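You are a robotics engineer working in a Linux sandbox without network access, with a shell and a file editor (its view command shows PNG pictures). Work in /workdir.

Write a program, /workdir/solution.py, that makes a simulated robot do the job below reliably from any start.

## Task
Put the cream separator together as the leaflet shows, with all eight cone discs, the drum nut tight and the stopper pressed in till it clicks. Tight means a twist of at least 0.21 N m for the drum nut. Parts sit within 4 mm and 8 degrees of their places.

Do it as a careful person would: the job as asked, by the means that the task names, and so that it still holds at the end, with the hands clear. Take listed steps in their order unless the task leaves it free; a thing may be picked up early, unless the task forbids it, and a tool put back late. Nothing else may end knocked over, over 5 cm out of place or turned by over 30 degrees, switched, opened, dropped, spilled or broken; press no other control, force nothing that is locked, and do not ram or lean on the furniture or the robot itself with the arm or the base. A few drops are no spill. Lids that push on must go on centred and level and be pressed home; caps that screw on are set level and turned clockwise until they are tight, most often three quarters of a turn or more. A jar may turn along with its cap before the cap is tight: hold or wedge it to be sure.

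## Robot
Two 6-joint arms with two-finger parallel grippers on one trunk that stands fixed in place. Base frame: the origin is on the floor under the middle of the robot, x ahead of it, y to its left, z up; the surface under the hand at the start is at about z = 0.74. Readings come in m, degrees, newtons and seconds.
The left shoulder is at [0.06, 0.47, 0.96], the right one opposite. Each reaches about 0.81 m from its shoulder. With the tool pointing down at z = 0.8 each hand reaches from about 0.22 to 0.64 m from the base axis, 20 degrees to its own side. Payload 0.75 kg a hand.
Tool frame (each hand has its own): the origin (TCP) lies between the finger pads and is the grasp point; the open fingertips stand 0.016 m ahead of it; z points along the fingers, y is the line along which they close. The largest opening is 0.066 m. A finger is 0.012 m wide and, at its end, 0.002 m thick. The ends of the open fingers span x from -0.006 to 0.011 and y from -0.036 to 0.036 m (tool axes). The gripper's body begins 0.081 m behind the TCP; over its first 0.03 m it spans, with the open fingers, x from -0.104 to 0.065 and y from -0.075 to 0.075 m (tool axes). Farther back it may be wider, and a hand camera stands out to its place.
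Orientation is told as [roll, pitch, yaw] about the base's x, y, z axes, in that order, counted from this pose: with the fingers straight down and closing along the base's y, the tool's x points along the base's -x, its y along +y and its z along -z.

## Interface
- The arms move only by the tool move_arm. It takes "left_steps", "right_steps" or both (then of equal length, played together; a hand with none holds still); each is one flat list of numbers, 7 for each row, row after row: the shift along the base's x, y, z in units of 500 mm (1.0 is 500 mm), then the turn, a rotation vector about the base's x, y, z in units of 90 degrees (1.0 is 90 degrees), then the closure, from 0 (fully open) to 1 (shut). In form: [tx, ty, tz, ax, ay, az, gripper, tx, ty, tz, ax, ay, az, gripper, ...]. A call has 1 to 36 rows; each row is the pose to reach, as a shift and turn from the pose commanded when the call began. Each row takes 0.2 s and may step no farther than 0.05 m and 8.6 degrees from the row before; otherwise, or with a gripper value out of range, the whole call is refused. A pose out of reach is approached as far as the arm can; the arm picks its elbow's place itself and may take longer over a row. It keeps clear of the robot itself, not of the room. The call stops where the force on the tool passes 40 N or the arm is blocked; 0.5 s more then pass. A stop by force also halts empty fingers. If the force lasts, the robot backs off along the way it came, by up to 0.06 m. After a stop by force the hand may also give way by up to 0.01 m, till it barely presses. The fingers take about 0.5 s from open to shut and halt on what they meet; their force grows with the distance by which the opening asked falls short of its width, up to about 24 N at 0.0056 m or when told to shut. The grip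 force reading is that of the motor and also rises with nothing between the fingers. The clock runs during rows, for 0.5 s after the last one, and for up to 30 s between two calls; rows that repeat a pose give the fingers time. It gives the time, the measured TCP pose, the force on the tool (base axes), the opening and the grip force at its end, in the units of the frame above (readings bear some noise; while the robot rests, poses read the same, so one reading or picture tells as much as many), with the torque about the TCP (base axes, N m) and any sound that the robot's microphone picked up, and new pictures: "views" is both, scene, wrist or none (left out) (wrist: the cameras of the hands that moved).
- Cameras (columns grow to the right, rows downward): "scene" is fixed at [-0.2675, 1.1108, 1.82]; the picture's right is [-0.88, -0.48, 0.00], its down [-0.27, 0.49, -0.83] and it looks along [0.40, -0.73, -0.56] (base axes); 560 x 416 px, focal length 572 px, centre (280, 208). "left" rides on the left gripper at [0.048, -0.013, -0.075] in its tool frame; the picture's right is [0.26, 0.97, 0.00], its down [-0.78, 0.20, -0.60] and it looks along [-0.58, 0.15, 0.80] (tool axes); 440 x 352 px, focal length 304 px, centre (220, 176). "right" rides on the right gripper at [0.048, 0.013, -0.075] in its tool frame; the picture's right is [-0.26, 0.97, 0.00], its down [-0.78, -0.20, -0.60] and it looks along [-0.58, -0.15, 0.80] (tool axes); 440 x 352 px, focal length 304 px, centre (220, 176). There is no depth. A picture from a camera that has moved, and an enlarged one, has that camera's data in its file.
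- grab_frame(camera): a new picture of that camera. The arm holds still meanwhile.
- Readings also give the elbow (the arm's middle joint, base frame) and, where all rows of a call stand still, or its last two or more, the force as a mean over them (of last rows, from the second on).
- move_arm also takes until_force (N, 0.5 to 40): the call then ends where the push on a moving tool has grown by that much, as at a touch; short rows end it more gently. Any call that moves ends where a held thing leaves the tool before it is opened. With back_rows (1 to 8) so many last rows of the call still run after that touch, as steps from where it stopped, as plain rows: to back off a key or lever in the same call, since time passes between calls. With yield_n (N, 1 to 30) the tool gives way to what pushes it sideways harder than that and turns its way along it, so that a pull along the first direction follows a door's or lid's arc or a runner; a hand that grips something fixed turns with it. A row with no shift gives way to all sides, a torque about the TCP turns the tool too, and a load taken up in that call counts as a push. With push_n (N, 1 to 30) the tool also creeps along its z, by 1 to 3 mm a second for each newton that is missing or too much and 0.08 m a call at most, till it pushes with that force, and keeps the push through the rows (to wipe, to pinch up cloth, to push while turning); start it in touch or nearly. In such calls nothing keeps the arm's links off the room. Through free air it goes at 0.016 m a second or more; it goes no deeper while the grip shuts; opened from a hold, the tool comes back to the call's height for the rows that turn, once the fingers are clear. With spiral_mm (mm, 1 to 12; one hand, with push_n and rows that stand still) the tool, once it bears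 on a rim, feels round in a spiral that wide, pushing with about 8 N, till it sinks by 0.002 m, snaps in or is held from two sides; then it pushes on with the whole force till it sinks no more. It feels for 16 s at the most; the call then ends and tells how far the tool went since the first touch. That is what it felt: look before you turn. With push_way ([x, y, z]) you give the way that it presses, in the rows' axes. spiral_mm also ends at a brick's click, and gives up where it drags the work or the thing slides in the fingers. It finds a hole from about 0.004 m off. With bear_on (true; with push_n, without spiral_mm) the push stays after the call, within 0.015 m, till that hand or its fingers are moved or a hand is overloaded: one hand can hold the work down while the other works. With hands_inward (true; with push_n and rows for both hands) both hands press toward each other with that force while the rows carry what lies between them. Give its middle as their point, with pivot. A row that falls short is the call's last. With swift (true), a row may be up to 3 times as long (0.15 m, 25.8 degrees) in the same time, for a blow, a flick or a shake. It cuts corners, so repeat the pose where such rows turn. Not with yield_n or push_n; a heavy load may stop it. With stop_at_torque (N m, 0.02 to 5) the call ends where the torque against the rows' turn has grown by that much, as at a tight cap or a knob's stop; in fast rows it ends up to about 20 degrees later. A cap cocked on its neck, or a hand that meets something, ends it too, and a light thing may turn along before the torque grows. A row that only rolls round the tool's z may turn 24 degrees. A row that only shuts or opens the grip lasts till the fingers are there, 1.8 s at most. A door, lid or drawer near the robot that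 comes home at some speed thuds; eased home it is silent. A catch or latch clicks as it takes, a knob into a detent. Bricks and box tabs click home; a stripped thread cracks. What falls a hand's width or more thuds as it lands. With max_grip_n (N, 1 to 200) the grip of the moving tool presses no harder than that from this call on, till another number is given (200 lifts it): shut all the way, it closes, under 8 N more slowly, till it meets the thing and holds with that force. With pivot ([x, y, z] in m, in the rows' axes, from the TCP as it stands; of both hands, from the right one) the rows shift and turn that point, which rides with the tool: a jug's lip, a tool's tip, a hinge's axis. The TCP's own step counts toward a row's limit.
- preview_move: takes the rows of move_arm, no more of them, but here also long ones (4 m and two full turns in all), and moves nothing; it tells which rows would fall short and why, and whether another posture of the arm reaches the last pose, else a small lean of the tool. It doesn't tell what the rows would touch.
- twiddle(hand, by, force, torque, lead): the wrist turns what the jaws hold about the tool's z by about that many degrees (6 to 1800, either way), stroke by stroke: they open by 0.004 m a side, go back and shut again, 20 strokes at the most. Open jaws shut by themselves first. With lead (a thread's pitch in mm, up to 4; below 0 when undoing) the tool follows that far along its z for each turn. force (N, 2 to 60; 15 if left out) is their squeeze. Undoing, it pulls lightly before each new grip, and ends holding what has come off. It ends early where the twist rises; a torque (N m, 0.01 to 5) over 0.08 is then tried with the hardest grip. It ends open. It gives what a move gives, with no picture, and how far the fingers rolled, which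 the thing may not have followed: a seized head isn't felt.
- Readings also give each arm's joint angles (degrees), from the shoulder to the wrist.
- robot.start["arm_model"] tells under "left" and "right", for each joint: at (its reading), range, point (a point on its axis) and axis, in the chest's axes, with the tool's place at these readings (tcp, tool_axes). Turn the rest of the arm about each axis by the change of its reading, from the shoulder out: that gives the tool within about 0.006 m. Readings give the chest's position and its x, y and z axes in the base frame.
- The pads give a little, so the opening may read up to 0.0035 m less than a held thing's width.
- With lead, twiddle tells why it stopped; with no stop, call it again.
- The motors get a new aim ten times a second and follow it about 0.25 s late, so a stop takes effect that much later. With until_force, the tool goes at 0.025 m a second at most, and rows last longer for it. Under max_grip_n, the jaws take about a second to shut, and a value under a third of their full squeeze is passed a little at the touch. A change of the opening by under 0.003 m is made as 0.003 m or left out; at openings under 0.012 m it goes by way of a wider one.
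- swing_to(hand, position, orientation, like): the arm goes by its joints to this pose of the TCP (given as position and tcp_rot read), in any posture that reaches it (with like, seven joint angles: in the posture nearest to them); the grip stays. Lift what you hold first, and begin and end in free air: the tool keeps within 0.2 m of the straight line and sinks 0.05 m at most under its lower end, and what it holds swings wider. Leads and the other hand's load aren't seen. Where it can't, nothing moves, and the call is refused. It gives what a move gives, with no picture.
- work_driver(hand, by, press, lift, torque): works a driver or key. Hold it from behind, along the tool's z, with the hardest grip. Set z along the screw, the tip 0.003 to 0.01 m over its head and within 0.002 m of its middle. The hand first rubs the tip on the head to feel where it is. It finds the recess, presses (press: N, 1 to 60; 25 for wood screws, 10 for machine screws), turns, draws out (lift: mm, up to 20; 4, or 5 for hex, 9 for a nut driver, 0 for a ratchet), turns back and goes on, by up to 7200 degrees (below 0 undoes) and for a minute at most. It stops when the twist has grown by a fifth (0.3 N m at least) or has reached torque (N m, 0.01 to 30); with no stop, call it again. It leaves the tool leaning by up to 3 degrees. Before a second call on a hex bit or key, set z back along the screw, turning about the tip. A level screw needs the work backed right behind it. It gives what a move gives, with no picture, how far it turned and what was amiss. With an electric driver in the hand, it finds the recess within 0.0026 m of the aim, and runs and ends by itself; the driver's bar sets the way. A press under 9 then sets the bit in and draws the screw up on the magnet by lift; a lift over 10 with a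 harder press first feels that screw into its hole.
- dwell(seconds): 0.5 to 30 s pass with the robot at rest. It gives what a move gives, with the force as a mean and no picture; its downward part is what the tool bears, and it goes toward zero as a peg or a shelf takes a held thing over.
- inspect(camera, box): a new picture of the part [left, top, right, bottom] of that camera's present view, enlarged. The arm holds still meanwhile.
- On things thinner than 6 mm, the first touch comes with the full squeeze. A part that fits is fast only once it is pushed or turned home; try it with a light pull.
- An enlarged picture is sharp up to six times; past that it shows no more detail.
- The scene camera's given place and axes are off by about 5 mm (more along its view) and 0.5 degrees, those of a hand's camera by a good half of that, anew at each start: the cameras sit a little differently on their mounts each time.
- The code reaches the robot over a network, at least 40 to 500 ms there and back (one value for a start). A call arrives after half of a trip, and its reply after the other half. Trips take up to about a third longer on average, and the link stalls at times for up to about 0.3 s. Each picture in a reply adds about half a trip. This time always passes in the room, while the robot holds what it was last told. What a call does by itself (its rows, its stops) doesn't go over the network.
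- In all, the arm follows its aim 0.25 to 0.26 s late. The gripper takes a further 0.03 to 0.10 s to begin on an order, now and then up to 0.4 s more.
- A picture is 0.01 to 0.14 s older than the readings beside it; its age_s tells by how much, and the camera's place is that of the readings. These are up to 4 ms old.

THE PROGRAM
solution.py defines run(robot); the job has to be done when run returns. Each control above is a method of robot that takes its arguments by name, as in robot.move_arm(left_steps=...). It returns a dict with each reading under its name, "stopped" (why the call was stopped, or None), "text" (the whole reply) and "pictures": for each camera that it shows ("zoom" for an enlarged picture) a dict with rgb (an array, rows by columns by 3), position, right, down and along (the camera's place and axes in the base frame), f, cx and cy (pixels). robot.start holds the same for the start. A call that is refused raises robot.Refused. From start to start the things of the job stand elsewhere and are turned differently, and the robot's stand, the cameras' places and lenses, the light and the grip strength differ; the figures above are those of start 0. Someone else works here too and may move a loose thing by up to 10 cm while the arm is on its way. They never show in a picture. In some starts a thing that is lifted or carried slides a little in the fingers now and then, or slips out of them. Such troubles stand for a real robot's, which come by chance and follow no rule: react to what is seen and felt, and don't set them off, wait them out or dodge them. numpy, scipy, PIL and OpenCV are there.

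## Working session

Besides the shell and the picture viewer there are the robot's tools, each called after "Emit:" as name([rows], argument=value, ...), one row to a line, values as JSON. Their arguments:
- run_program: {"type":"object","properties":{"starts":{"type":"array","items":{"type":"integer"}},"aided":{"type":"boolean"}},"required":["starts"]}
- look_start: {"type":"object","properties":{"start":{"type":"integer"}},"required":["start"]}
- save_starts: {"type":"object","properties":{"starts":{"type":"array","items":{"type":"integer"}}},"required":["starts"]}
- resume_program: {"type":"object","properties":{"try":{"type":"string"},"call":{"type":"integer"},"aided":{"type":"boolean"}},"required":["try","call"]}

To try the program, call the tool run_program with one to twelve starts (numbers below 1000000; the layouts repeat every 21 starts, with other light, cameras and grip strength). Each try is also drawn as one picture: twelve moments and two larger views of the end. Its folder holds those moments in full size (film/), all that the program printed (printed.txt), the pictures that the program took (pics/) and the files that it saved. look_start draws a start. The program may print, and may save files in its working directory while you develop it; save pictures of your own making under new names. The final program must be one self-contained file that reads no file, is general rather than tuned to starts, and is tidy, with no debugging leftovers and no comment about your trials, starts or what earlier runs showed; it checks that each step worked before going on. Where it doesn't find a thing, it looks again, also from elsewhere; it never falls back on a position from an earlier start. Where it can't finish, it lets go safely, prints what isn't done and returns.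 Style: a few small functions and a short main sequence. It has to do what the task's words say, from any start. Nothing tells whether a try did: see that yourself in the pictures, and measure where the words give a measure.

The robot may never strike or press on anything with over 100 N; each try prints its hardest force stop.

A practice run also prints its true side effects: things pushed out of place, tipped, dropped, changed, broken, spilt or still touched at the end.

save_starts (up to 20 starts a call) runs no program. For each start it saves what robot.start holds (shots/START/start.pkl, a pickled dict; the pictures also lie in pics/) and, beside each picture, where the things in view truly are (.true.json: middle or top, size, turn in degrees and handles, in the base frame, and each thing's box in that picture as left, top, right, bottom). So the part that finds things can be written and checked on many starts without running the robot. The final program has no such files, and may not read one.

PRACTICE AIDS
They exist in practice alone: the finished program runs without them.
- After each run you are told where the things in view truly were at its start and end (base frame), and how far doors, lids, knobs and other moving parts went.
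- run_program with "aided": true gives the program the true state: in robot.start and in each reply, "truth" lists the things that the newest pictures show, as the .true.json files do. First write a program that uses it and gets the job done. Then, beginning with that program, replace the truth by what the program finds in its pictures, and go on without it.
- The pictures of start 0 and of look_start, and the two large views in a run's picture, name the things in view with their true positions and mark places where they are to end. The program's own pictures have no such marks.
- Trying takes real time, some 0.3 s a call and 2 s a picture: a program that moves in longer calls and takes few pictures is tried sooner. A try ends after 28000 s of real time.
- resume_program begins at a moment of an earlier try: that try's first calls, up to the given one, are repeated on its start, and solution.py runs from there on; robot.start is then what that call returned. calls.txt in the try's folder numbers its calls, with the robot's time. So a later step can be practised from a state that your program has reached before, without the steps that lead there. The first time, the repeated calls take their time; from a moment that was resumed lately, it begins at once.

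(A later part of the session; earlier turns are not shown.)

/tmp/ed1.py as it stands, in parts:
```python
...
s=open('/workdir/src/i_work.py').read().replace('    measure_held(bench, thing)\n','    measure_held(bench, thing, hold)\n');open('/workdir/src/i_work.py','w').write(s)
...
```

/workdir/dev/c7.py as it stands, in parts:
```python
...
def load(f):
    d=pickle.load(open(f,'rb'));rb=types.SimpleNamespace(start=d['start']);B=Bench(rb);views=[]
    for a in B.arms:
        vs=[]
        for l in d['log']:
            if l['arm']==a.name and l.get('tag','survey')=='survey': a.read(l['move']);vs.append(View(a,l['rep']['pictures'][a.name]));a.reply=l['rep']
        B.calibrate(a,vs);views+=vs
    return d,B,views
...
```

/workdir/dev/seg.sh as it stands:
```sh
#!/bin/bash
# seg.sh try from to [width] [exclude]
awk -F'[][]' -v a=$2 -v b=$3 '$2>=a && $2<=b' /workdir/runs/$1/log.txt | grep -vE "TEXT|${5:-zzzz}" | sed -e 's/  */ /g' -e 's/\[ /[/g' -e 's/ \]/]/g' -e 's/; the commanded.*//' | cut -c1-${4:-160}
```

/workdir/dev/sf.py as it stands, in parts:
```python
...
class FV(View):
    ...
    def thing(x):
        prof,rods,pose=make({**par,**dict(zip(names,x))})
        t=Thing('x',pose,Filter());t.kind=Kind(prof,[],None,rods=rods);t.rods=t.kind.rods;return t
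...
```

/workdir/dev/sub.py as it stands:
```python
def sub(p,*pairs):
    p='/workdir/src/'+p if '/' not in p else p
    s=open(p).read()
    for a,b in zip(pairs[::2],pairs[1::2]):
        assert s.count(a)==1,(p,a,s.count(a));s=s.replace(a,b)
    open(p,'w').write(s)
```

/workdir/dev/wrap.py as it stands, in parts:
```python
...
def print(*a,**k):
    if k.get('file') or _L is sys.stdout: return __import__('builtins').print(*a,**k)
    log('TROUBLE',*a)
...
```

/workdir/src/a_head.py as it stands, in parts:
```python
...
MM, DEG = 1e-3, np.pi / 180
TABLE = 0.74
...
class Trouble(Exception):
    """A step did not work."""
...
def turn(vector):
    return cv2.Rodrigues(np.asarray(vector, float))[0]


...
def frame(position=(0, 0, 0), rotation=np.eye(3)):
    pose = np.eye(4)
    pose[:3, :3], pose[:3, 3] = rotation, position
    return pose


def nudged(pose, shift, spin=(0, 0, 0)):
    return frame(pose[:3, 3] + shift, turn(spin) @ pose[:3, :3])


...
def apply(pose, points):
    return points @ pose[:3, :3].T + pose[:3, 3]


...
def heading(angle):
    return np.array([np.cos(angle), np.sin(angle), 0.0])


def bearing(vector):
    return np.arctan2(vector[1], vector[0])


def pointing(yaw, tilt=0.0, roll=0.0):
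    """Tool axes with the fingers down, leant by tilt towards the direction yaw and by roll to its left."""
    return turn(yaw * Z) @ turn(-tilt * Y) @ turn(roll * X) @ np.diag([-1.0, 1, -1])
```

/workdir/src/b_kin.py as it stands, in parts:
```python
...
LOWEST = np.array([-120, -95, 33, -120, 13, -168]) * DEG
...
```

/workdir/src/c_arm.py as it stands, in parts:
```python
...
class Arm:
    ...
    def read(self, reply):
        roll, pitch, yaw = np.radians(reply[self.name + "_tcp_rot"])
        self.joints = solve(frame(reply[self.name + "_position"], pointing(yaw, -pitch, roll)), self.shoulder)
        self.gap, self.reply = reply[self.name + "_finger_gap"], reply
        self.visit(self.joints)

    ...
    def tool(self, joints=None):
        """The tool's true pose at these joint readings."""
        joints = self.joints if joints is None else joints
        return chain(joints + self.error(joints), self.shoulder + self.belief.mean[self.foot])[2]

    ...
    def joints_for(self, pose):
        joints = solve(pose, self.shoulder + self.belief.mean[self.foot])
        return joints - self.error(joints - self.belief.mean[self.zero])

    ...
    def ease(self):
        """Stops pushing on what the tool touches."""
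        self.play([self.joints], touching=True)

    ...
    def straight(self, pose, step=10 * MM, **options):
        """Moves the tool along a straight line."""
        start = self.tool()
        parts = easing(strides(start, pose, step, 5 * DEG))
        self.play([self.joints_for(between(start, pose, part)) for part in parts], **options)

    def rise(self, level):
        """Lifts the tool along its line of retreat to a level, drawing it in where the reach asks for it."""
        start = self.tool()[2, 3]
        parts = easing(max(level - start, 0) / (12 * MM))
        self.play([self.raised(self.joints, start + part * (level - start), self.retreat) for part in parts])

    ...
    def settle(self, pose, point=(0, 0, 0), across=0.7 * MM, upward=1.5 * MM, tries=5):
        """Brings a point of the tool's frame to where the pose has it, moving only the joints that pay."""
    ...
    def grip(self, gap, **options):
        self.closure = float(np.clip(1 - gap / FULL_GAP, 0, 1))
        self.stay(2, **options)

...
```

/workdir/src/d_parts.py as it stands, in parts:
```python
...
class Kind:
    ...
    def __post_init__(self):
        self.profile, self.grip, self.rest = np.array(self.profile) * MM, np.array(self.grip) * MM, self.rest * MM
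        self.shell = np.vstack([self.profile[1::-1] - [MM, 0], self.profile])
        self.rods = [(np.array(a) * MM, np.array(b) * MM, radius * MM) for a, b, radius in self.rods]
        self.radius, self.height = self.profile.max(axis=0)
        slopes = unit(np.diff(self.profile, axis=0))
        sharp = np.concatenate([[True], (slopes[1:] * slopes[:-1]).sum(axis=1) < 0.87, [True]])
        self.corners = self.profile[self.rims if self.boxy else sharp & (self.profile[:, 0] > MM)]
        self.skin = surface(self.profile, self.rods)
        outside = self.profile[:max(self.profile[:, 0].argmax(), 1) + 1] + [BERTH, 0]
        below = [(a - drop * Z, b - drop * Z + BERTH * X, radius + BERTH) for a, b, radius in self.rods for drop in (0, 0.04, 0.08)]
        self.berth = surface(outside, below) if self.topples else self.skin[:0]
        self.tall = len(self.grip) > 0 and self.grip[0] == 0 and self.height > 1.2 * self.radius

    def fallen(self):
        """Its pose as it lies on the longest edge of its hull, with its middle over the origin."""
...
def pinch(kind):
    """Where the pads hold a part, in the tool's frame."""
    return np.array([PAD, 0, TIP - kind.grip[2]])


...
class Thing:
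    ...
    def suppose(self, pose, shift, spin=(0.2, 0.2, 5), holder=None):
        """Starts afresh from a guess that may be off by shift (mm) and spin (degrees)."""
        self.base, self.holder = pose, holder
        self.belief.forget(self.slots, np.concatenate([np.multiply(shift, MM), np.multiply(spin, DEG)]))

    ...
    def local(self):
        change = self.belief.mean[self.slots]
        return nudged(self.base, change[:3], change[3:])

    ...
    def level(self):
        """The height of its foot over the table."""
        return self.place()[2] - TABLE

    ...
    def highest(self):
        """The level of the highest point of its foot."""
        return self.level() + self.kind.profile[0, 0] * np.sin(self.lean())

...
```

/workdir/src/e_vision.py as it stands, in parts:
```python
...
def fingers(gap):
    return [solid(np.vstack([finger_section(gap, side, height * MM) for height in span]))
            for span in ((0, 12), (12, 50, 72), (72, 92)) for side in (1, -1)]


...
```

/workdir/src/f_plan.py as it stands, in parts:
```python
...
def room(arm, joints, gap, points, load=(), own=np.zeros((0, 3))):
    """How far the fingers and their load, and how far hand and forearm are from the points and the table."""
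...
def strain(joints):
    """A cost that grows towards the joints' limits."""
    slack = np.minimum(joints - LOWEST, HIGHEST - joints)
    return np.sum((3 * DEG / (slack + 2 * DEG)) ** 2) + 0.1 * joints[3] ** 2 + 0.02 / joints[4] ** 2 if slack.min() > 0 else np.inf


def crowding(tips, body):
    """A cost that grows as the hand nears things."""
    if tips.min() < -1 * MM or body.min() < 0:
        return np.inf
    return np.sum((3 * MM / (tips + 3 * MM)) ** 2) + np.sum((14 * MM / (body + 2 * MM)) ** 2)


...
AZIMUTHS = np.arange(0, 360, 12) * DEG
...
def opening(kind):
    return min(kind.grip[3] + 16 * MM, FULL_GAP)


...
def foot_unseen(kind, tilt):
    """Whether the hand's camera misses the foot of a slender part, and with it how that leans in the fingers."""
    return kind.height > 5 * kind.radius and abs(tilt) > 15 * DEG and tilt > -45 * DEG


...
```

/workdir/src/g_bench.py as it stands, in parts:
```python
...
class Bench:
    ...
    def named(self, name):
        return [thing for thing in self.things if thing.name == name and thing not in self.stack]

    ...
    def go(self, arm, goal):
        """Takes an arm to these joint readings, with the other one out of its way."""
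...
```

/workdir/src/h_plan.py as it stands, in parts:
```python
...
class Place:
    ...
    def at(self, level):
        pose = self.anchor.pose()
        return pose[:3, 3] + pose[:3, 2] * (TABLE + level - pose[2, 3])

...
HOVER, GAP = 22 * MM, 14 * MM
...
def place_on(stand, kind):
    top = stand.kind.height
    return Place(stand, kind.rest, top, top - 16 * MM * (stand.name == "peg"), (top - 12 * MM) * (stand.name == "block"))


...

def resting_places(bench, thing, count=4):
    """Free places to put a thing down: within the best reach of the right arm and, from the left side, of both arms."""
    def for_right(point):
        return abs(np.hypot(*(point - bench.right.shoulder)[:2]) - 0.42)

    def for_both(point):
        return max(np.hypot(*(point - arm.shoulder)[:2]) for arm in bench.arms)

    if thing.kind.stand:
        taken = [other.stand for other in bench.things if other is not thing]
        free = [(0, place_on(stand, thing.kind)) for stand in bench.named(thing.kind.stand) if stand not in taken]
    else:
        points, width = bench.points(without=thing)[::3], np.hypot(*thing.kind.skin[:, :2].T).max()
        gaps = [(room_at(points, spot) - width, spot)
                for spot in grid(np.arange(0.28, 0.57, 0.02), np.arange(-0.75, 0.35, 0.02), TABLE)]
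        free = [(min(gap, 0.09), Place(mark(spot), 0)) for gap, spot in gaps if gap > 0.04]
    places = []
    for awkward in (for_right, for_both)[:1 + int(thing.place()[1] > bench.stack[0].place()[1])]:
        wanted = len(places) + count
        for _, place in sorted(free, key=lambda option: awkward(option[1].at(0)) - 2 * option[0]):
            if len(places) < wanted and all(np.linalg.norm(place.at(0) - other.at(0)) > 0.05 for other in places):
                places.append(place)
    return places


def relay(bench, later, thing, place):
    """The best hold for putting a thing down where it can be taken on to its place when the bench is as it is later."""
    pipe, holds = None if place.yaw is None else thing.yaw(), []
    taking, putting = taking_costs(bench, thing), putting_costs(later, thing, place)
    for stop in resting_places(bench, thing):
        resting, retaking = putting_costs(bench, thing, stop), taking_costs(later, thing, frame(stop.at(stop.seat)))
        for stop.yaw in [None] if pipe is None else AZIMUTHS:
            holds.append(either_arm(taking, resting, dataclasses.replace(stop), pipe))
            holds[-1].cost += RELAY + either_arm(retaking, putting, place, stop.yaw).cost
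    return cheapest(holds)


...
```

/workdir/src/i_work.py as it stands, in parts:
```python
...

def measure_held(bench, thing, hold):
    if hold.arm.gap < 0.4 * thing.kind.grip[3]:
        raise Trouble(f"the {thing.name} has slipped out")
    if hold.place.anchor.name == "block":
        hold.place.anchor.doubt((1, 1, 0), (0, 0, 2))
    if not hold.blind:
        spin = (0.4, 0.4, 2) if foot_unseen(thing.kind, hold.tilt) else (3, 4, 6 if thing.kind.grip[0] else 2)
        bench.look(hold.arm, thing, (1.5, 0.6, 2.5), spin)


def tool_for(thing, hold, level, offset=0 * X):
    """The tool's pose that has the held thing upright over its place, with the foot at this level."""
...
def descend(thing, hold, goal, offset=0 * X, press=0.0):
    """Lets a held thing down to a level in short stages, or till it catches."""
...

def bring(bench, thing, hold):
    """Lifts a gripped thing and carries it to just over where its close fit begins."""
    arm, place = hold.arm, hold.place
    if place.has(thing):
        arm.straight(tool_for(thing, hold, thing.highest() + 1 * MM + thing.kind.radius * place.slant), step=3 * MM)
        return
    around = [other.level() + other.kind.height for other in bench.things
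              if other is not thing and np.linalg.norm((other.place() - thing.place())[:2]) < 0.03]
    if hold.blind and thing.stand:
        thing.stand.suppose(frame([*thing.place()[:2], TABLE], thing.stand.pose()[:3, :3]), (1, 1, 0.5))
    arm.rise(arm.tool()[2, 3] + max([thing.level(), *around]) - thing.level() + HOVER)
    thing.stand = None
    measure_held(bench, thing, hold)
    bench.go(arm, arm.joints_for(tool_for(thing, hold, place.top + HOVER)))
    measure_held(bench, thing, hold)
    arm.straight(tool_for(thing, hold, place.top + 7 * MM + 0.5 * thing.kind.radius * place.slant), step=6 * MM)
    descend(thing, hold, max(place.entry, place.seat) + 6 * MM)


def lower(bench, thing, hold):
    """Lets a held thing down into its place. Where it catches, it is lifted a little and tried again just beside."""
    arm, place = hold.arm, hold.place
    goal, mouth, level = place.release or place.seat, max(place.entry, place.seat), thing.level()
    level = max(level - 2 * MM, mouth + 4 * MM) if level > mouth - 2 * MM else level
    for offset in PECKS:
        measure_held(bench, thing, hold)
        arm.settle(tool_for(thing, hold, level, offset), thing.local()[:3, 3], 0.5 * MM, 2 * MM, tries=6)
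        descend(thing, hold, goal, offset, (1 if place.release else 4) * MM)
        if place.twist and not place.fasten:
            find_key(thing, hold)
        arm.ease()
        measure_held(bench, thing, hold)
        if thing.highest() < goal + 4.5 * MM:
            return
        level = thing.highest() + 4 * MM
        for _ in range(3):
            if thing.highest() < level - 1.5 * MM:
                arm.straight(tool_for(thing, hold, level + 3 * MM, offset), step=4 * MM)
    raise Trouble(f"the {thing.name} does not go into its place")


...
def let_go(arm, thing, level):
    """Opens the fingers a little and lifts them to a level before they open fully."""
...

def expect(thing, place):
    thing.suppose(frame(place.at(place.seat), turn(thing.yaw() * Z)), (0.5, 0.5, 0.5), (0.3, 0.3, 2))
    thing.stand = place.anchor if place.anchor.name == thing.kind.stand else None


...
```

```bash
cd /workdir; n=$(grep -n "MOVE stopper" runs/046_start24/log.txt | tail -1 | cut -d: -f1); tail -n +$n runs/046_start24/log.txt | grep -v TEXT | sed -e 's/  */ /g' -e 's/\[ /[/g' | cut -c1-150 | head -120
```

```text
[1392] MOVE stopper [0.654, -0.3, 0.744] right cost 3.1 tilt -48 side 1 az 252 240 to bowl [0.525, -0.145]
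[1393] grip 66.0 -> 65.7 0.0 moved [-0.1 -0.4 0. ]
[1395] go right [1. 48. 62. 54. 62. 85.] err [6.3 4.2 3.4] 2.9s
[1396] look r free sup 0.87/264 ch [-0.7 -0.1 -0.2 0.1 0.2 0.1] stopper rel [131.1 -153.1 3.8] lean [-0.1 -0.6] | 
[1397] straight to z 119.1 err [0.9 0.2 -2.2] F [3.1, 0.3, 2.7] gap 39.7 
[1399] settle [1. 0.2 -2.2] -> [-0.1 -0.3 -1.8] rot [-0.3 0.4 0.2] calls 2 F [-12.4, -0.1, -0.7]
[1400] straight to z 101.1 err [2.3 -0.8 2.2] F [2.6, 0.5, 3.1] gap 39.7 
[1403] settle [2.3 -0.8 2.3] -> [-0. -0.3 -1.4] rot [0.4 -0.1 0.1] calls 3 F [-13.1, 0.6, 0.6]
[1404] look r free sup 0.87/307 ch [-0.3 0.6 -0.1 0.3 0.1 -0.1] stopper rel [130.8 -152.5 3.6] lean [0.1 -0.9] | 
[1406] settle [0.4 -0.6 -1.1] -> [-0.6 0.1 0.4] rot [0.3 0.1 0.3] calls 2 F [-11.9, 0.3, 0.2]
[1407] grip 0.0 -> 21.8 33.2 moved [0.4 0.1 3.4]
[1409] look r held sup 0.65/170 ch [-2.3 0.2 -4. -0.4 -3.3 -0.5] stopper rel [128.6 -157.6 57.1] lean [0.4 2.6] | 
[1410] go right [24. 15. 58. 32. 65. 141.] err [-0.9 -2.1 1.7] 3.3s
[1411] look r held sup 0.81/163 ch [1.1 3.2 0.4 -1.5 0.8 -1.3] stopper rel [4.3 -3.6 357.9] lean [-1.4 1.8] | peg:0.41/123/1
[1412] straight to z 440.8 err [-1.7 1.8 1.8] F [-1.0, 0.0, 3.3] gap 21.8 foot 343.3
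[1414] settle [-0.9 1.8 0. ] -> [-0. -0.1 -0.9] rot [0.3 0.2 -0.4] calls 2 F [-11.3, -5.1, -6.2]
[1415] straight to z 429.7 err [0.6 -0.1 3.5] F [15.8, 6.3, 6.4] gap 21.8 foot 334.0
[1415] settle [0.7 0.3 0. ] -> [0.7 0.3 0. ] rot [0.2 -0.1 -0.1] calls 0 F [15.8, 6.3, 6.4]
[1416] straight to z 421.2 err [0.4 2. 0.1] F [14.0, 6.0, 5.6] gap 21.8 foot 322.1
[1418] settle [0.5 2.3 0. ] -> [0.1 -0.4 -1.5] rot [-0.2 -0.6 0.1] calls 2 F [9.8, 3.7, 1.8]
[1419] straight to z 407.9 err [-0.5 0.9 5.8] F [11.9, 6.0, 5.1] gap 21.8 foot 314.5
[1421] settle [0.9 1. 0. ] -> [0.1 -1.6 -2.9] rot [0. 0.4 -1. ] calls 2 F [7.7, 4.4, 0.9]
[1422] straight to z 398.9 err [-0.1 0. 0.9] F [13.5, 5.4, 5.3] gap 21.8 foot 300.6
[1422] settle [-0.4 0.2 0. ] -> [-0.4 0.2 0. ] rot [0.1 0.2 -0.1] calls 0 F [13.5, 5.4, 5.3]
[1423] straight to z 387.9 err [0.8 -0.1 -1.8] F [13.3, 7.5, 4.7] gap 21.8 foot 286.8
[1423] settle [0.6 -0.1 0. ] -> [0.6 -0.1 0. ] rot [0. 0.1 -0.1] calls 0 F [13.3, 7.5, 4.7]
[1424] straight to z 382.3 err [1.4 -0. 2.5] F [13.0, 4.6, 2.8] gap 21.8 foot 285.5
[1426] settle [1.5 0. 0. ] -> [-0.2 -0.8 -2.1] rot [-0.1 -0.5 0.4] calls 2 F [11.6, 4.5, 2.5]
[1427] straight to z 382.3 err [0.3 -0.8 -1.5] F [-10.6, -4.7, -3.9] gap 21.8 foot 281.5
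[1428] look r held sup 0.78/163 ch [-0.5 -0.3 -0.5 0.1 -0.4 0.2] stopper rel [3. 1.1 281.7] lean [0.4 0.5] | peg:0.29/112/1
[1434] settle [-0.3 -1.4 0.7] -> [0.3 0.8 1. ] rot [-0.5 0.5 0.6] calls 6 F [-8.8, -3.7, -3.5]
[1436] settle [0.3 0.8 0. ] -> [-1. 0.4 -0.7] rot [-0.5 1. 0.3] calls 2 F [-10.3, -4.4, -5.7]
[1437] straight to z 368.6 err [2.4 0.5 5.6] F [10.7, 4.0, 7.0] gap 21.8 foot 274.9
[1439] settle [3.6 0.7 0. ] -> [-0.2 0.5 0. ] rot [0.4 -0.7 0.1] calls 2 F [12.7, 6.0, 5.1]
[1440] straight to z 362.3 err [-0.7 1.1 11.4] F [0.6, -0.4, 12.0] gap 21.8 foot 274.7
[1442] look r held sup 0.77/176 ch [-2.3 -1.5 -2.8 0.9 -2.3 0.5] stopper rel [1.5 4. 274.8] lean [0.9 -0.1] | peg:0.39/113/0
[1443] straight to z 380.9 err [-1.9 -1.4 -6.8] F [3.5, 1.4, -1.9] gap 21.8 foot 274.9
[1444] look r held sup 0.78/167 ch [1.2 0.4 1.2 -0. 1.1 -0.2] stopper rel [1.6 0.1 275.1] lean [-0.1 0.4] | peg:0.50/118/0
[1450] settle [-1.9 -2.4 -3.8] -> [0.6 0.6 0.7] rot [0.1 -1.3 0.9] calls 6 F [5.4, 2.2, -1.5]
[1452] settle [0.6 0.6 0. ] -> [-0. -0.2 -0.5] rot [0.6 0.1 -1. ] calls 2 F [-0.5, -1.2, -4.8]
[1453] straight to z 366.0 err [1. 1.7 7.7] F [4.9, 0.9, 11.2] gap 21.8 foot 275.0
[1455] settle [1.3 3.8 0. ] -> [-1.4 -1. -0.1] rot [-0.1 -0.5 -0.1] calls 2 F [9.1, 3.9, 6.7]
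[1456] straight to z 361.8 err [-0.6 0.4 11.6] F [1.7, 1.6, 12.2] gap 21.8 foot 274.7
[1458] look r held sup 0.73/172 ch [-0.7 0.2 -1.2 -0.2 -0.8 -0. ] stopper rel [4.1 3.8 274.8] lean [-0.7 -0.5] | peg:0.42/111/0
[1459] straight to z 380.6 err [-0.4 -0.9 -7.2] F [-9.2, -2.9, -2.1] gap 21.8 foot 274.7
[1460] look r held sup 0.75/167 ch [1.7 -0. 2.5 -1.2 1.9 0.9] stopper rel [3.5 3.1 274.5] lean [-0.2 -1.1] | peg:0.41/109/0
[1466] settle [-1. 0.6 -4.4] -> [0.7 -0.8 -0.5] rot [0.1 0.7 0.6] calls 6 F [-6.6, -3.3, -2.9]
[1468] settle [0.7 -0.8 0. ] -> [-0.2 1.1 0.3] rot [0.2 0.8 0.7] calls 2 F [-0.9, -1.0, 0.2]
[1469] straight to z 365.8 err [0. -0.2 7.9] F [10.3, 3.5, 7.8] gap 21.8 foot 274.8
[1470] settle [0.5 1.2 0. ] -> [0.2 0.4 0.1] rot [0.7 -0.9 -0.1] calls 1 F [11.4, 3.1, 6.1]
[1471] straight to z 362.0 err [0.3 1.9 11.6] F [-2.2, -1.7, 10.7] gap 21.8 foot 274.7
[1473] look r held sup 0.85/169 ch [2.8 -3.5 1.1 2.6 2. 0.8] stopper rel [5.4 10.6 276.7] lean [-0.2 -4.1] | bowl:0.50/390/0 peg:0.45/122/0
[1474] straight to z 382.2 err [-0.7 2.4 -7.6] F [-9.4, -4.1, -2.4] gap 21.8 foot 276.4
[1475] look r held sup 0.86/164 ch [3.5 -0.7 3.5 0.6 3.2 0.2] stopper rel [4.4 8.4 276.7] lean [-0.4 -2.4] | peg:0.35/127/1
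[1481] settle [1.9 5. -4.4] -> [-0.8 -0.3 -0.8] rot [-0.2 0.7 0.4] calls 6 F [-10.1, -5.4, -6.0]
[1482] settle [-0.8 -0.3 0. ] -> [-0.3 -0. 0. ] rot [-0.3 0.6 0.3] calls 1 F [-11.5, -6.2, -7.0]
[1483] straight to z 366.6 err [2. 1.2 8.1] F [11.4, 3.9, 6.9] gap 21.8 foot 276.6
[1485] settle [3.3 2.2 0. ] -> [-0.4 -0.9 -4. ] rot [0.1 -0.7 0.1] calls 2 F [11.2, 4.8, 1.7]
[1486] straight to z 360.7 err [1.3 1.6 -1.9] F [-2.6, -2.9, 1.4] gap 21.8 foot 260.7
[1488] look r held sup 0.89/163 ch [-0.9 -0.7 -1.1 0.6 -0.8 0.1] stopper rel [3.2 4.4 260.8] lean [0.5 0.4] | peg:0.46/130/0
[1489] PRESS at [0.2 2.6 1.6] rot [0.5 0. -0.6] F [10.0, 6.0, 6.7] gap 21.8
[1490] PRESS at [0. 1.9 1.5] rot [0.7 0. -0.4] F [6.7, 4.2, 4.3] gap 21.8
[1491] PRESS at [-0.8 0.5 1.3] rot [0.2 0. 0.1] F [-1.3, 0.7, 0.9] gap 21.8
[1492] PRESS at [-1.7 -0.7 1.3] rot [-0.1 0.1 0.3] F [-4.7, -0.9, -0.6] gap 21.8
[1493] PRESS at [-1.7 -0.7 1.3] rot [-0.1 0.1 0.4] F [-0.6, 0.5, 6.2] gap 21.8
[1494] PRESS at [-1.4 -0.9 1.4] rot [0. 0.3 -0.2] F [-2.7, -0.3, 6.7] gap 21.8
[1495] PRESS at [-0.5 -0.5 1.4] rot [-0.1 0.3 0. ] F [-9.9, -3.7, 4.6] gap 21.8
[1496] PRESS at [0.1 -0.2 1.3] rot [-0. 0.2 -0.2] F [0.4, 1.1, 10.4] gap 21.8
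[1497] PRESS at [1. 1. 1.2] rot [0.4 -0.1 -0.4] F [4.1, 2.9, 14.8] gap 22.1
[1498] PRESS at [0.7 0.7 1.1] rot [0.2 -0.1 -0.2] F [-5.2, -1.9, 7.4] gap 22.1
[1499] PRESS at [0.9 0.6 1.2] rot [0.2 -0.3 -0.1] F [2.0, 1.7, 13.6] gap 22.1
[1500] PRESS at [-0.4 -0.5 0.8] rot [-0.2 -0.1 0.1] F [-0.9, -0.4, 11.9] gap 22.1
[1501] PRESS at [-0.4 -0.6 0.8] rot [-0.2 -0.1 0.1] F [0.7, 0.3, 15.6] gap 22.1
[1502] PRESS at [-0.6 -0.5 0.7] rot [-0. 0.1 0.4] F [-2.9, -0.1, 16.2] gap 22.1
[1503] PRESS at [-0.3 -0.6 0.7] rot [-0. 0.1 0.2] F [4.8, 2.6, 21.2] gap 22.1
[1504] SOUND snap
[1504] PRESS at [-0.6 -0.8 -0.3] rot [0. 0.4 -0.1] F [1.8, 0.8, 18.0] gap 22.1
[1505] PRESS at [-1.9 -0.7 0.4] rot [-0.1 0.6 -0.1] F [-4.9, -1.5, -4.8] gap 22.1
[1507] grip 32.1 -> 31.9 0.0 moved [0.4 -0.1 0.3]
[1509] grip 66.0 -> 65.9 0.0 moved [-0.2 0.1 0.1]
[1510] go right [24. 14. 61. 24. 73. 143.] err [-3.1 -1.4 1. ] 0.4s
[1511] look r free sup 0.85/264 ch [0.5 1.9 0.2 1.5 -0.3 -0. ] stopper rel [3.9 4.5 259.2] lean [-0.3 -1.5] | peg:0.39/141/1 peg:0.47/142/1 peg:0.49/1
[1511] MOVED True stopper rel [3.9 4.5 259.2] lean [-0.3 -1.5] yaw -14 aside 2.0 over 0.3
[1511] CHECKPOINT 20 2092s
[1511] ALL DONE
[1512] grip 66.0 -> 65.9 0.0 moved [0. -0. 0.5]
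[1513] go right [-30. -20. 117. 0. 84. -0.] err [2. 1.8 6.8] 1.3s
[1514] grip 66.0 -> 65.9 0.1 moved [-3.1 0.4 -0.2]
[1515] go left [20. -20. 117. 0. 84. 0.] err [0.4 1. 0.7] 0.3s
```

```bash
cd /workdir; dev/seg.sh 047_start36 46 142 150 "truth"
```

```text
[46] housing [0.5257, -0.3063, 0.7399] 0
[46] bowl [0.7518, -0.6901, 0.7398] 0
[46] skim milk spout [0.3214, -0.4834, 0.7398] -95
[46] cream spout [0.4582, -0.4873, 0.7395] -85
[46] float chamber [0.5008, -0.7982, 0.7393] 0
[46] drum base [0.2995, -0.2259, 0.74] 0
[46] drum hood [0.523, -0.0626, 0.7399] 0
[46] sealing ring [0.3598, -0.3372, 0.7519] 0
[46] bar [0.3595, -0.3369, 0.7401] 27
[46] disc carrier [0.5563, 0.0344, 0.7398] 0
[46] necked disc [0.5367, 0.138, 0.7395] 0
[46] cone disc [0.3176, -0.0055, 0.7625] 0
[46] peg [0.318, -0.0053, 0.74] 0
[46] cone disc [0.4132, 0.1616, 0.7621] 0
[46] peg [0.4134, 0.1622, 0.74] 0
[46] cone disc [0.3127, -0.0909, 0.7626] 0
[46] peg [0.3127, -0.0905, 0.74] 0
[46] cone disc [0.3985, -0.0966, 0.7625] 0
[46] peg [0.3986, -0.0966, 0.74] 0
[46] cone disc [0.4082, 0.0755, 0.7624] 0
[46] peg [0.4082, 0.0758, 0.74] 0
[46] cone disc [0.3224, 0.0801, 0.7623] 0
[46] peg [0.3223, 0.0803, 0.74] 0
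[46] cone disc [0.4032, -0.0108, 0.7627] 0
[46] peg [0.4031, -0.0106, 0.74] 0
[46] cone disc [0.3275, 0.1662, 0.7623] 0
[46] peg [0.3273, 0.1664, 0.74] 0
[46] float [0.7307, -0.2407, 0.7399] 0
[46] stopper [0.6681, -0.4152, 0.7445] 0
[46] block [0.6665, -0.4149, 0.7401] 176
[46] drum nut [0.6843, -0.3143, 0.7399] 0
[46] CHECKPOINT 0 141s
[46] STEP 0 drum base
[46] MOVE stopper [0.668, -0.415, 0.745] right cost 30.3 tilt 10 side 1 az 0 24 to mark [0.694, -0.345]
[47] grip 66.0 -> 66.0 0.1 moved [-2.8 -0.1 -0.6]
[49] go right [5. 54. 38. 2. 78. 10.] err [0.1 -5.4 3.1] 3.0s
[50] look r free sup 0.81/318 ch [-0.9 0.2 -1.3 0.1 0. 1.3] stopper rel [141.6 -108.8 3.2] lean [-0. -0.1] | 
[51] straight to z 124.2 err [-0.2 -0.5 -1.7] F [-10.1, -0.6, 1.2] gap 38.9 
[51] settle [-0.3 -0.5 -1.7] -> [-0.3 -0.5 -1.7] rot [-0. 0.2 0.2] calls 0 F [-10.1, -0.6, 1.2]
[52] straight to z 106.2 err [0. 0.7 0.5] F [-9.2, -1.4, 1.7] gap 38.9 
[52] settle [-0. 0.8 0.5] -> [-0. 0.8 0.5] rot [0.2 0.1 0.2] calls 0 F [-9.2, -1.4, 1.7]
[53] look r free sup 0.77/348 ch [0.8 -0.5 -0.3 -0.1 -0.1 1.1] stopper rel [142.4 -109.2 2.9] lean [-0.1 -0.] | 
[58] settle [-0.5 1.2 0.6] -> [-0.4 0. -1.8] rot [-0.6 0.8 -0.1] calls 5 F [-17.3, -2.1, 0.3]
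[59] grip 0.0 -> 22.2 32.9 moved [-0.4 0.6 -0.2]
[61] look r held sup 0.67/288 ch [1.8 -0.7 -0.2 0.2 0.7 -0.] stopper rel [126.5 -111.4 51.2] lean [1.2 0.4] | bloc:0.38/134/6
[62] go right [8. 47. 54. 9. 57. -13.] err [1.3 1.9 5.5] 1.5s
[63] look r held sup 0.83/280 ch [-0.1 -0.1 -0. 0.1 -0. -0.] stopper rel [170.8 -36.6 38.7] lean [-11.5 -4.8] | 
[64] straight to z 119.0 err [0.4 1.6 -1.3] F [2.3, 1.2, 3.4] gap 22.2 foot 18.4
[66] settle [0.5 1.7 0.] -> [-0.4 -0.1 -2.1] rot [0.1 0.2 -0.1] calls 2 F [1.8, 1.3, 1.3]
[67] straight to z 111.4 err [-0.3 -1.5 -0.7] F [-6.6, 0.6, 2.0] gap 22.2 foot 11.2
[72] settle [-0.5 -1.7 5.2] -> [3.8 -0.8 3.2] rot [0.1 -0.8 0.] calls 5 F [-4.2, 0.1, 0.8]
[73] straight to z 105.4 err [-1. -4.4 -3.1] F [12.4, 2.1, -2.7] gap 22.2 foot 2.8
[74] straight to z 105.4 err [0. 3.2 3.9] F [-3.8, 0.3, -4.7] gap 22.2 foot 10.0
[75] straight to z 132.8 err [-0.8 1.9 -4.5] F [0.7, 0.5, -5.9] gap 22.2 foot 28.9
[77] look r held sup 0.76/280 ch [-0.4 -0.1 0.1 0.1 -0.3 -0.] stopper rel [150.8 18.6 52.6] lean [-11.1 -4.8] | 
[78] go right [5. 54. 34. 2. 82. 10.] err [-0.1 -0.2 0.7] 2.1s
[79] look r held sup 0.69/280 ch [-0.2 0.2 0. -0.1 -0.2 0.] stopper rel [140.8 -108.5 57.4] lean [-0.2 -0.3] | bloc:0.41/117/5
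[80] straight to z 143.2 err [-0.6 -1.3 -0.5] F [-1.8, -1.6, 2.1] gap 22.2 foot 41.5
[81] look r held sup 0.63/280 ch [0.6 -0. -0.1 0. 0.3 -0.] stopper rel [139.1 -110.6 41.5] lean [0.5 0.1] | bloc:0.35/141/1
[87] settle [-1.6 -1.8 1.9] -> [-0.2 0.9 0.4] rot [-0. 0.7 0.1] calls 6 F [-22.5, -2.5, -1.3]
[89] settle [-0.2 0.9 0.] -> [0.9 0. -1.3] rot [-0.1 0.4 -0.3] calls 2 F [8.0, 0.8, 2.4]
[90] straight to z 127.8 err [1.5 0.8 6.6] F [21.6, 2.4, 2.3] gap 22.2 foot 33.2
[92] settle [3.2 0.9 0.] -> [-1.8 0.4 -0.2] rot [0. -0. -0.] calls 2 F [2.7, 0.3, -1.3]
[93] straight to z 123.2 err [4.2 0.2 10.5] F [-13.2, -0.8, 11.0] gap 22.2 foot 32.5
[95] look r held sup 0.66/252 ch [2.4 -0.7 -0.6 0.4 1.8 0.] stopper rel [147.3 -109.1 33.3] lean [0.4 0.4] | 
[96] straight to z 141.5 err [-1.5 0.4 -7.6] F [19.4, 2.3, 2.4] gap 22.2 foot 32.8
[97] straight to z 141.5 err [-1.5 -0.4 -5.4] F [4.6, 1.1, -2.8] gap 22.2 foot 35.0
[98] straight to z 141.5 err [0.5 0.6 1.2] F [7.4, 1.3, -4.0] gap 22.2 foot 41.5
[99] look r held sup 0.67/283 ch [-12.9 1.2 1.7 -0.7 -8.7 0.2] stopper rel [146.9 -107.5 42.6] lean [-9. -0.9] | 
[105] settle [14.7 2.1 5.2] -> [-3.8 -0.8 -4.5] rot [-0.3 0.3 -0.7] calls 6 F [-12.0, -0.8, -1.4]
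[107] settle [-3.9 -0.8 0.] -> [0.7 -0.6 -0.9] rot [-0.2 -0.6 0.3] calls 2 F [12.2, 1.6, 4.1]
[108] straight to z 122.8 err [3.8 0.5 9.6] F [-5.5, -0.3, 13.8] gap 22.2 foot 31.6
[110] look r held sup 0.72/276 ch [1.2 -0.7 -0.5 0.4 0.6 0.] stopper rel [137.6 -109. 32.6] lean [-0.8 -0.] | 
[111] straight to z 140.0 err [-2.4 0.2 -7.7] F [6.1, 1.0, 4.8] gap 22.2 foot 32.1
[112] straight to z 140.0 err [-1.9 -0.5 6.6] F [-9.6, -1.0, 1.4] gap 22.2 foot 46.3
[113] look r held sup 0.64/269 ch [-9.9 0.9 0.2 -0.5 -6.6 0.1] stopper rel [139.1 -109.6 46.3] lean [-6.3 -0.4] | 
[119] settle [6.6 0.1 9.7] -> [-7. -2. -7.] rot [0.1 -3. -0.1] calls 6 F [7.6, 1.4, 8.2]
[121] settle [-7.1 -2. 0.] -> [-9.3 -1.9 -0.3] rot [0.1 -2.5 0.2] calls 2 F [-6.1, -0.2, 7.6]
[122] straight to z 122.1 err [-16.7 -1.3 5.6] F [-0.9, -0.4, 17.4] gap 22.2 foot 27.5
[124] look r held sup 0.70/215 ch [-15.3 -0.1 -1.4 0.1 -10. 0.3] stopper rel [133.8 -110.2 28.3] lean [-11.6 -0.2] | 
[125] straight to z 136.4 err [-19.3 -0.4 -9.1] F [-1.6, 0.0, 10.1] gap 22.2 foot 27.9
[126] straight to z 136.4 err [-62.6 -4.9 -36.6] F [19.4, 2.9, -0.4] gap 22.4 foot 0.4
[127] straight to z 136.4 err [-57. -6.5 3.6] F [23.7, 1.5, -2.3] gap 22.4 foot 40.0
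[128] look r held sup 0.41/251 ch [2.4 6.9 3.9 -4.6 -2.9 -0.2] stopper rel [77.8 -109.6 37.] lean [-5.2 -4.4] | 
[134] settle [-55.3 -0.8 3.5] -> [-56.9 -7.4 -15.7] rot [3. -3.1 -0.5] calls 6 F [6.1, 0.6, 1.5]
[136] look r held sup 0.49/237 ch [1.4 -1.8 -0.6 1. 0.8 0.8] stopper rel [74.8 -118. 16.8] lean [-3. -1.9] | 
[138] grip 32.4 -> 32.3 0.1 moved [-0.3 0.2 -0.1]
[140] grip 66.0 -> 66.0 0.0 moved [0.5 0.8 1.8]
[141] go right [5. 49. 39. 3. 91. 10.] err [-1.7 -0.4 -1.] 0.4s
[142] look r free BAD sup 0.12/261 ch [0. 0. 0. 0. 0. 0.] stopper rel [134.1 -109.6 4.7] lean [0. 0.] | nut:0.07/135/12
```

```bash
cd /workdir; dev/seg.sh 047_start45 85 175 150 "truth"
```

```text
[85] look l free sup 0.82/262 ch [-6.2 -2.9 0.1 -0. -0. 2.8] drum nut rel [129.5 153.6 0.] lean [-0.1 0.] | 
[85] MOVE stopper [0.66, -0.298, 0.743] right cost 17.7 tilt 45 side 1 az 72 24 to mark [0.68, -0.006]
[86] grip 66.0 -> 66.0 0.0 moved [-2.4 0.2 -0.9]
[88] go right [3. 50. 56. 48. 64. -88.] err [0.2 -1.6 3.2] 3.7s
[89] look r free sup 0.67/194 ch [-0. 0.2 0.4 0.9 -0.6 -0.1] stopper rel [138.1 -151.4 3.8] lean [-0.3 -0.8] | 
[90] straight to z 124.5 err [-0.2 3.5 0.6] F [2.7, 0.7, 3.4] gap 39.1 
[91] settle [-0.2 3.5 0.6] -> [0.2 -0.8 -0.3] rot [0. 0.1 0.] calls 1 F [-1.1, 2.0, 2.7]
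[92] straight to z 106.5 err [0. -1.2 0.3] F [3.0, -0.7, 4.1] gap 39.1 
[93] settle [0. -1.2 0.3] -> [0.3 0.4 0.] rot [0.4 -0.4 0.3] calls 1 F [3.1, -0.3, 3.4]
[94] look r free sup 0.65/288 ch [-0.5 -1. 0.6 -0. 0.1 -0.8] stopper rel [137.5 -152.5 4.3] lean [-0.2 -0.8] | 
[97] settle [0.7 0.9 -1.8] -> [0.4 -0.7 -0.1] rot [-0.7 0.2 0.7] calls 3 F [-7.1, -1.0, 2.6]
[98] grip 0.0 -> 22.0 33.0 moved [0.5 0. -0.2]
[100] go right [40. 64. 36. -30. 29. 36.] err [-0.5 -1.1 0.6] 2.7s
[101] straight to z 119.3 err [-0.1 2.2 -1.3] F [3.8, 4.4, 2.4] gap 22.3 foot 18.5
[103] settle [0.1 2.7 0.] -> [-0.5 -1.6 -5.3] rot [-0.3 0.2 -0.5] calls 2 F [-4.8, -5.0, 3.2]
[104] straight to z 111.7 err [0.5 1.2 3.2] F [-1.0, 0.1, 2.6] gap 22.3 foot 15.4
[109] settle [1. 1.5 9.4] -> [1.8 0.8 2.7] rot [0.4 -0.8 0.2] calls 5 F [-9.0, -9.7, 2.7]
[110] straight to z 105.7 err [-0.1 -2.8 -2.3] F [1.4, 1.2, -5.5] gap 22.3 foot 3.5
[111] straight to z 105.7 err [-0.8 5. 4.4] F [-9.5, -10.3, 4.2] gap 22.0 foot 10.6
[112] straight to z 133.1 err [-1.8 0.2 -3.4] F [13.5, 15.5, -8.1] gap 22.0 foot 30.0
[114] go right [3. 49. 55. 47. 66. -86.] err [1.8 -3.3 1.3] 2.5s
[115] straight to z 144.6 err [-0.5 -1.2 -0.1] F [1.5, -0.3, 3.4] gap 22.3 foot 41.9
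[121] settle [-0.6 -1.2 2.] -> [1.3 -1.6 1.3] rot [-0.4 -0.6 1.3] calls 6 F [-9.9, -0.8, 1.4]
[123] settle [1.3 -1.6 0.] -> [1.5 1. 1.3] rot [-0.1 -0.3 0.7] calls 2 F [0.6, 0.0, 0.1]
[124] straight to z 133.0 err [1.8 2.7 5.] F [10.6, 0.1, 7.5] gap 22.3 foot 35.6
[126] settle [2.4 4.3 0.] -> [0.8 0.1 -0.4] rot [0.5 -0.4 0.4] calls 2 F [-2.0, 0.5, 6.9]
[127] straight to z 125.7 err [1.4 1.7 11.6] F [8.1, -0.1, 14.8] gap 22.3 foot 34.8
[129] straight to z 144.6 err [-3.3 -1.6 -6.6] F [2.6, 0.1, -5.7] gap 22.0 foot 35.4
[130] straight to z 144.6 err [0.1 0.5 3.6] F [-5.6, 1.0, -4.0] gap 22.0 foot 45.6
[136] settle [0.2 0.7 6.6] -> [-0.3 0.8 -0.3] rot [0.3 -0.1 0.7] calls 6 F [-14.2, -0.5, 1.1]
[136] settle [-0.3 0.8 0.] -> [-0.3 0.8 0.] rot [0.3 -0.1 0.7] calls 0 F [-14.2, -0.5, 1.1]
[137] straight to z 129.3 err [0.7 2.4 8.2] F [5.6, -0.7, 8.8] gap 22.3 foot 35.0
[139] settle [1.3 3.8 0.] -> [0.5 0.6 -0.1] rot [-0.3 -0. -0.4] calls 2 F [-8.7, -0.2, 10.3]
[140] straight to z 125.5 err [1.5 1.7 11.4] F [-9.4, -1.3, 15.7] gap 22.3 foot 34.3
[142] straight to z 144.1 err [-0.8 -2.7 -6.6] F [5.5, 1.0, -3.8] gap 22.3 foot 34.8
[143] straight to z 144.1 err [1.5 -1.2 -1.] F [16.2, 1.4, -2.3] gap 22.3 foot 40.5
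[146] settle [1.1 -1.3 2.] -> [-0.4 -0.3 -0.8] rot [0.3 -0. -0.5] calls 3 F [19.1, 1.3, -3.0]
[146] settle [-0.4 -0.3 0.] -> [-0.4 -0.3 0.] rot [0.3 -0. -0.5] calls 0 F [19.1, 1.3, -3.0]
[147] straight to z 128.3 err [1.9 1.9 8.8] F [-10.8, -1.7, 5.4] gap 22.3 foot 34.6
[149] straight to z 144.3 err [-2.2 -1.3 -6.9] F [7.8, -0.1, -5.0] gap 22.0 foot 34.7
[150] straight to z 144.3 err [-0.7 0.9 -2.2] F [-2.7, 0.3, -4.6] gap 22.0 foot 39.5
[150] settle [0.4 -0. 0.8] -> [0.4 -0. 0.8] rot [-0. 0.5 0.3] calls 0 F [-2.7, 0.3, -4.6]
[150] settle [0.4 -0. 0.] -> [0.4 -0. 0.] rot [-0. 0.5 0.3] calls 0 F [-2.7, 0.3, -4.6]
[151] straight to z 130.1 err [1.8 -0.6 7.] F [18.0, 0.6, 0.9] gap 22.3 foot 34.6
[153] settle [2.7 0.3 0.] -> [0.1 -0.6 -0.2] rot [0.2 -0.5 0.4] calls 2 F [5.2, 0.5, -0.3]
[154] straight to z 124.9 err [1.6 2.3 11.7] F [-14.9, -0.7, 10.3] gap 22.3 foot 34.1
[156] straight to z 143.8 err [-1.8 -0.1 -6.5] F [18.9, 2.0, -2.5] gap 22.3 foot 34.6
[157] straight to z 143.8 err [-1. 0.6 -0.7] F [10.2, 1.0, -3.2] gap 22.3 foot 40.5
[163] settle [-2.7 2.8 2.2] -> [2.1 -1.1 3.4] rot [-0.6 -0.2 -0.8] calls 6 F [8.5, 0.0, -3.1]
[165] settle [2.1 -1.1 0.] -> [0.1 -0.1 0.4] rot [-0.6 -0.5 0.6] calls 2 F [3.9, 0.0, -3.7]
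[166] straight to z 132.6 err [0.3 2. 4.3] F [-3.0, 0.5, 5.6] gap 22.0 foot 34.3
[168] settle [0.8 3.3 0.] -> [0.3 -0.2 -0.4] rot [-0. 0.1 -0.4] calls 2 F [-9.3, -0.4, 7.3]
[169] straight to z 124.6 err [2.5 0.7 11.5] F [-5.6, -0.5, 13.8] gap 22.3 foot 33.6
[171] straight to z 143.4 err [0.4 -3.2 -6.8] F [7.6, 0.5, -4.9] gap 22.3 foot 33.9
[172] straight to z 143.4 err [-1. -0.5 -2.2] F [1.3, -0.5, -6.9] gap 22.3 foot 38.5
```

```bash
cd /workdir; grep -c "out of reach" runs/04[2-7]_*/log.txt; grep -h "out of reach" runs/04[2-7]_*/log.txt | cut -c1-330 | head -12
python3 - <<'E'
import pickle,glob,numpy as np
for f in sorted(glob.glob('/workdir/runs/04[2-7]_*/sag.pkl')):
    S=pickle.load(open(f,'rb')); q=np.degrees([s[2] for s in S]); print(f.split('/')[3],len(S),'min q3',np.sort(q[:,2])[[0,2,5,10]].round(1))
E
```

```text
runs/042_start10/log.txt:0
runs/042_start12/log.txt:0
runs/042_start17/log.txt:0
runs/042_start2/log.txt:0
runs/042_start3/log.txt:0
runs/042_start6/log.txt:0
runs/043_start12/log.txt:0
runs/043_start17/log.txt:0
runs/043_start3/log.txt:0
runs/043_start36/log.txt:0
runs/044_start10/log.txt:0
runs/045_start10/log.txt:1
runs/046_start24/log.txt:0
runs/046_start54/log.txt:0
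runs/046_start57/log.txt:8
runs/046_start59/log.txt:0
runs/047_start27/log.txt:0
runs/047_start36/log.txt:1
runs/047_start45/log.txt:0
runs/047_start57/log.txt:0
[677] TEXT left hand out of reach, approached as far as the arm can: row 9 (row 9: the arm can't take that pose from this posture; short by 0.008 m and 3.0 degrees)
[1113] TEXT right hand out of reach, approached as far as the arm can: row 35 (row 35: joint 5 at its end (1 is at the shoulder); short by 0.005 m and 3.0 degrees)
[1114] TEXT right hand out of reach, approached as far as the arm can: row 6 (row 6: joint 5 at its end (1 is at the shoulder); short by 0.017 m and 6.0 degrees)
[1115] TEXT right hand out of reach, approached as far as the arm can: row 6 (row 6: joint 5 at its end (1 is at the shoulder); short by 0.011 m and 2.0 degrees)
[1116] TEXT right hand out of reach, approached as far as the arm can: row 2 (row 2: joint 5 at its end (1 is at the shoulder); short by 0.012 m and 0.0 degrees)
[1117] TEXT right hand out of reach, approached as far as the arm can: row 20 (row 20: joint 5 at its end (1 is at the shoulder); short by 0.006 m and 3.0 degrees)
[1118] TEXT right hand out of reach, approached as far as the arm can: row 8 (row 8: joint 5 at its end (1 is at the shoulder); short by 0.013 m and 6.0 degrees)
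[1119] TEXT right hand out of reach, approached as far as the arm can: row 7 (row 7: joint 5 at its end (1 is at the shoulder); short by 0.009 m and 6.0 degrees)
[1122] TEXT right hand out of reach, approached as far as the arm can: row 2 (row 2: joint 5 at its end (1 is at the shoulder); short by 0.011 m and 0.0 degrees) | heard: thud, thud
[125] TEXT right hand out of reach, approached as far as the arm can: row 2 (row 2: the arm is stretched; short by 0.003 m and 2.0 degrees)
042_start10 465 min q3 [35.6 36.5 37.1 40.2]
042_start12 1076 min q3 [33.3 34.  34.3 36.3]
042_start17 1372 min q3 [37.8 39.3 39.7 40.4]
042_start2 893 min q3 [37.4 37.7 39.2 40.4]
042_start3 744 min q3 [23.4 24.2 25.9 32.4]
042_start6 869 min q3 [38.6 41.  41.8 42.6]
043_start12 271 min q3 [13.4 14.8 15.8 16.8]
043_start17 160 min q3 [38.4 40.8 42.7 44.3]
043_start3 219 min q3 [34.  39.1 40.5 40.9]
043_start36 214 min q3 [39.  40.8 41.  41.8]Traceback (most recent call last):
  File "<stdin>", line 3, in <module>
IndexError: too many indices for array: array is 1-dimensional, but 2 were indexed
```

```bash
cd /workdir; cat dev/sub.py; cat > /tmp/e1.py <<'E'
exec(open('dev/sub.py').read())
sub('d_parts.py',"""        self.tall = len(self.grip) > 0 and self.grip[0] == 0 and self.height > 1.2 * self.radius
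""","""        self.tall = len(self.grip) > 0 and self.grip[0] == 0 and self.height > 1.2 * self.radius
        self.slender = self.tall and self.height > 5 * self.radius
""")
sub('f_plan.py',"return kind.height > 5 * kind.radius and abs(tilt)","return kind.slender and abs(tilt)")
sub('h_plan.py',"def resting_places(bench, thing, count=4):","def resting_places(bench, thing, stand, count=4):",
'''"""Free places to put a thing down: within the best reach of the right arm and, from the left side, of both arms."""''',
'''"""Free places on such stands or the table: within the best reach of the right arm and, from the left side, of both arms."""''',
"""    if thing.kind.stand:
        taken = [other.stand for other in bench.things if other is not thing]
        free = [(0, place_on(stand, thing.kind)) for stand in bench.named(thing.kind.stand) if stand not in taken]
""","""    if stand:
        taken = [other.stand for other in bench.things if other is not thing]
        free = [(0, place_on(other, thing.kind)) for other in bench.named(stand) if other not in taken]
""","for stop in resting_places(bench, thing):","for stop in resting_places(bench, thing, thing.kind.stand):")
sub('i_work.py','''def bring(bench, thing, hold):''','''def feel(thing, hold, goal, offset):
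    """Lets the stopper, which swivels in the fingers under a push, down to a level or only lightly onto what is in its way."""
    levels = [np.inf, thing.level()]
    for aim in np.arange(levels[1] - 6 * MM, goal - 10 * MM, -3 * MM):
        hold.arm.straight(tool_for(thing, hold, aim, offset), step=3 * MM, touching=True)
        levels.append(thing.level())
        if levels[-1] < goal + 2 * MM or levels[-3] - levels[-1] < 1.5 * MM:
            return


def bring(bench, thing, hold):''',
'''        measure_held(bench, thing, hold)
        arm.settle(tool_for(thing, hold, level, offset), thing.local()[:3, 3], 0.5 * MM, 2 * MM, tries=6)
        descend(thing, hold, goal, offset, (1 if place.release else 4) * MM)
''','''        measure_held(bench, thing, hold)
        pose = tool_for(thing, hold, level, offset)
        if arm.joints_for(pose)[2] < LOWEST[2] - 10 * DEG:
            break
        arm.settle(pose, thing.local()[:3, 3], 0.5 * MM, 2 * MM, tries=6)
        slack = arm.slack.copy()
        if thing.kind.slender:
            feel(thing, hold, goal, offset)
        else:
            descend(thing, hold, goal, offset, (1 if place.release else 4) * MM)
''',
'''        level = thing.highest() + 4 * MM
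        for _ in range(3):
            if thing.highest() < level - 1.5 * MM:
                arm.straight(tool_for(thing, hold, level + 3 * MM, offset), step=4 * MM)
''','''        level, arm.slack = thing.highest() + 4 * MM, slack
        for touching in (True, False, False):
            if thing.highest() < level - 1.5 * MM:
                arm.straight(tool_for(thing, hold, level + 2 * MM, offset), step=4 * MM, touching=touching)
''',
'''def expect(thing, place):''','''def lay_down(bench, thing, hold):
    """Lays the held stopper on a free spot: steeply slanted onto its foot and then down, so that it swivels in the fingers."""
    arm, kind, points, options = hold.arm, thing.kind, bench.points(), []
    arm.ease()
    arm.rise(arm.tool()[2, 3] + 2 * HOVER)
    for place, azimuth, sign in itertools.product(resting_places(bench, thing, None), AZIMUTHS, (1, -1)):
        tilt, knob = hold.tilt + sign * 60 * DEG, place.at(kind.radius + MM) - sign * kind.height / 2 * heading(azimuth)
        pose = frame(knob, pointing(azimuth, tilt)) @ frame(-pinch(kind))
        joints = arm.joints_for(pose)
        options.append((strain(joints) + tilt ** 2 + crowding(*room(arm, joints, opening(kind), points)), pose))
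    cost, pose = min(options, key=lambda option: option[0], default=(np.inf, None))
    if cost == np.inf:
        raise Trouble(f"there is no room to lay the {thing.name} down")
    bench.go(arm, arm.joints_for(nudged(pose, 3 * HOVER * Z)))
    arm.straight(pose, step=4 * MM)
    arm.settle(pose, pinch(kind), 3 * MM)
    let_go(arm, thing, 2 * kind.radius)
    along = thing.place() - apply(pose, pinch(kind))
    thing.suppose(frame(apply(pose, pinch(kind)) * [1, 1, 0] + TABLE * Z, turn(bearing(-along) * Z))
                  @ frame((kind.height / 2 - kind.grip[1]) * X) @ kind.fallen(), (3, 3, 0.5))


def expect(thing, place):''')
E
python3 /tmp/e1.py; grep -n "def move" -A 32 src/i_work.py | head -5
```

```text
def sub(p,*pairs):
    p='/workdir/src/'+p if '/' not in p else p
    s=open(p).read()
    for a,b in zip(pairs[::2],pairs[1::2]):
        assert s.count(a)==1,(p,a,s.count(a));s=s.replace(a,b)
    open(p,'w').write(s)
318:def move(bench, thing, hold, work=None):
319-    """Takes a thing to the hold's place, or works with it and puts it back, and tells whether that went as planned.
320-
321-    Either way the hands are empty afterwards, and the thing has been seen where it then is.
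322-    """
```

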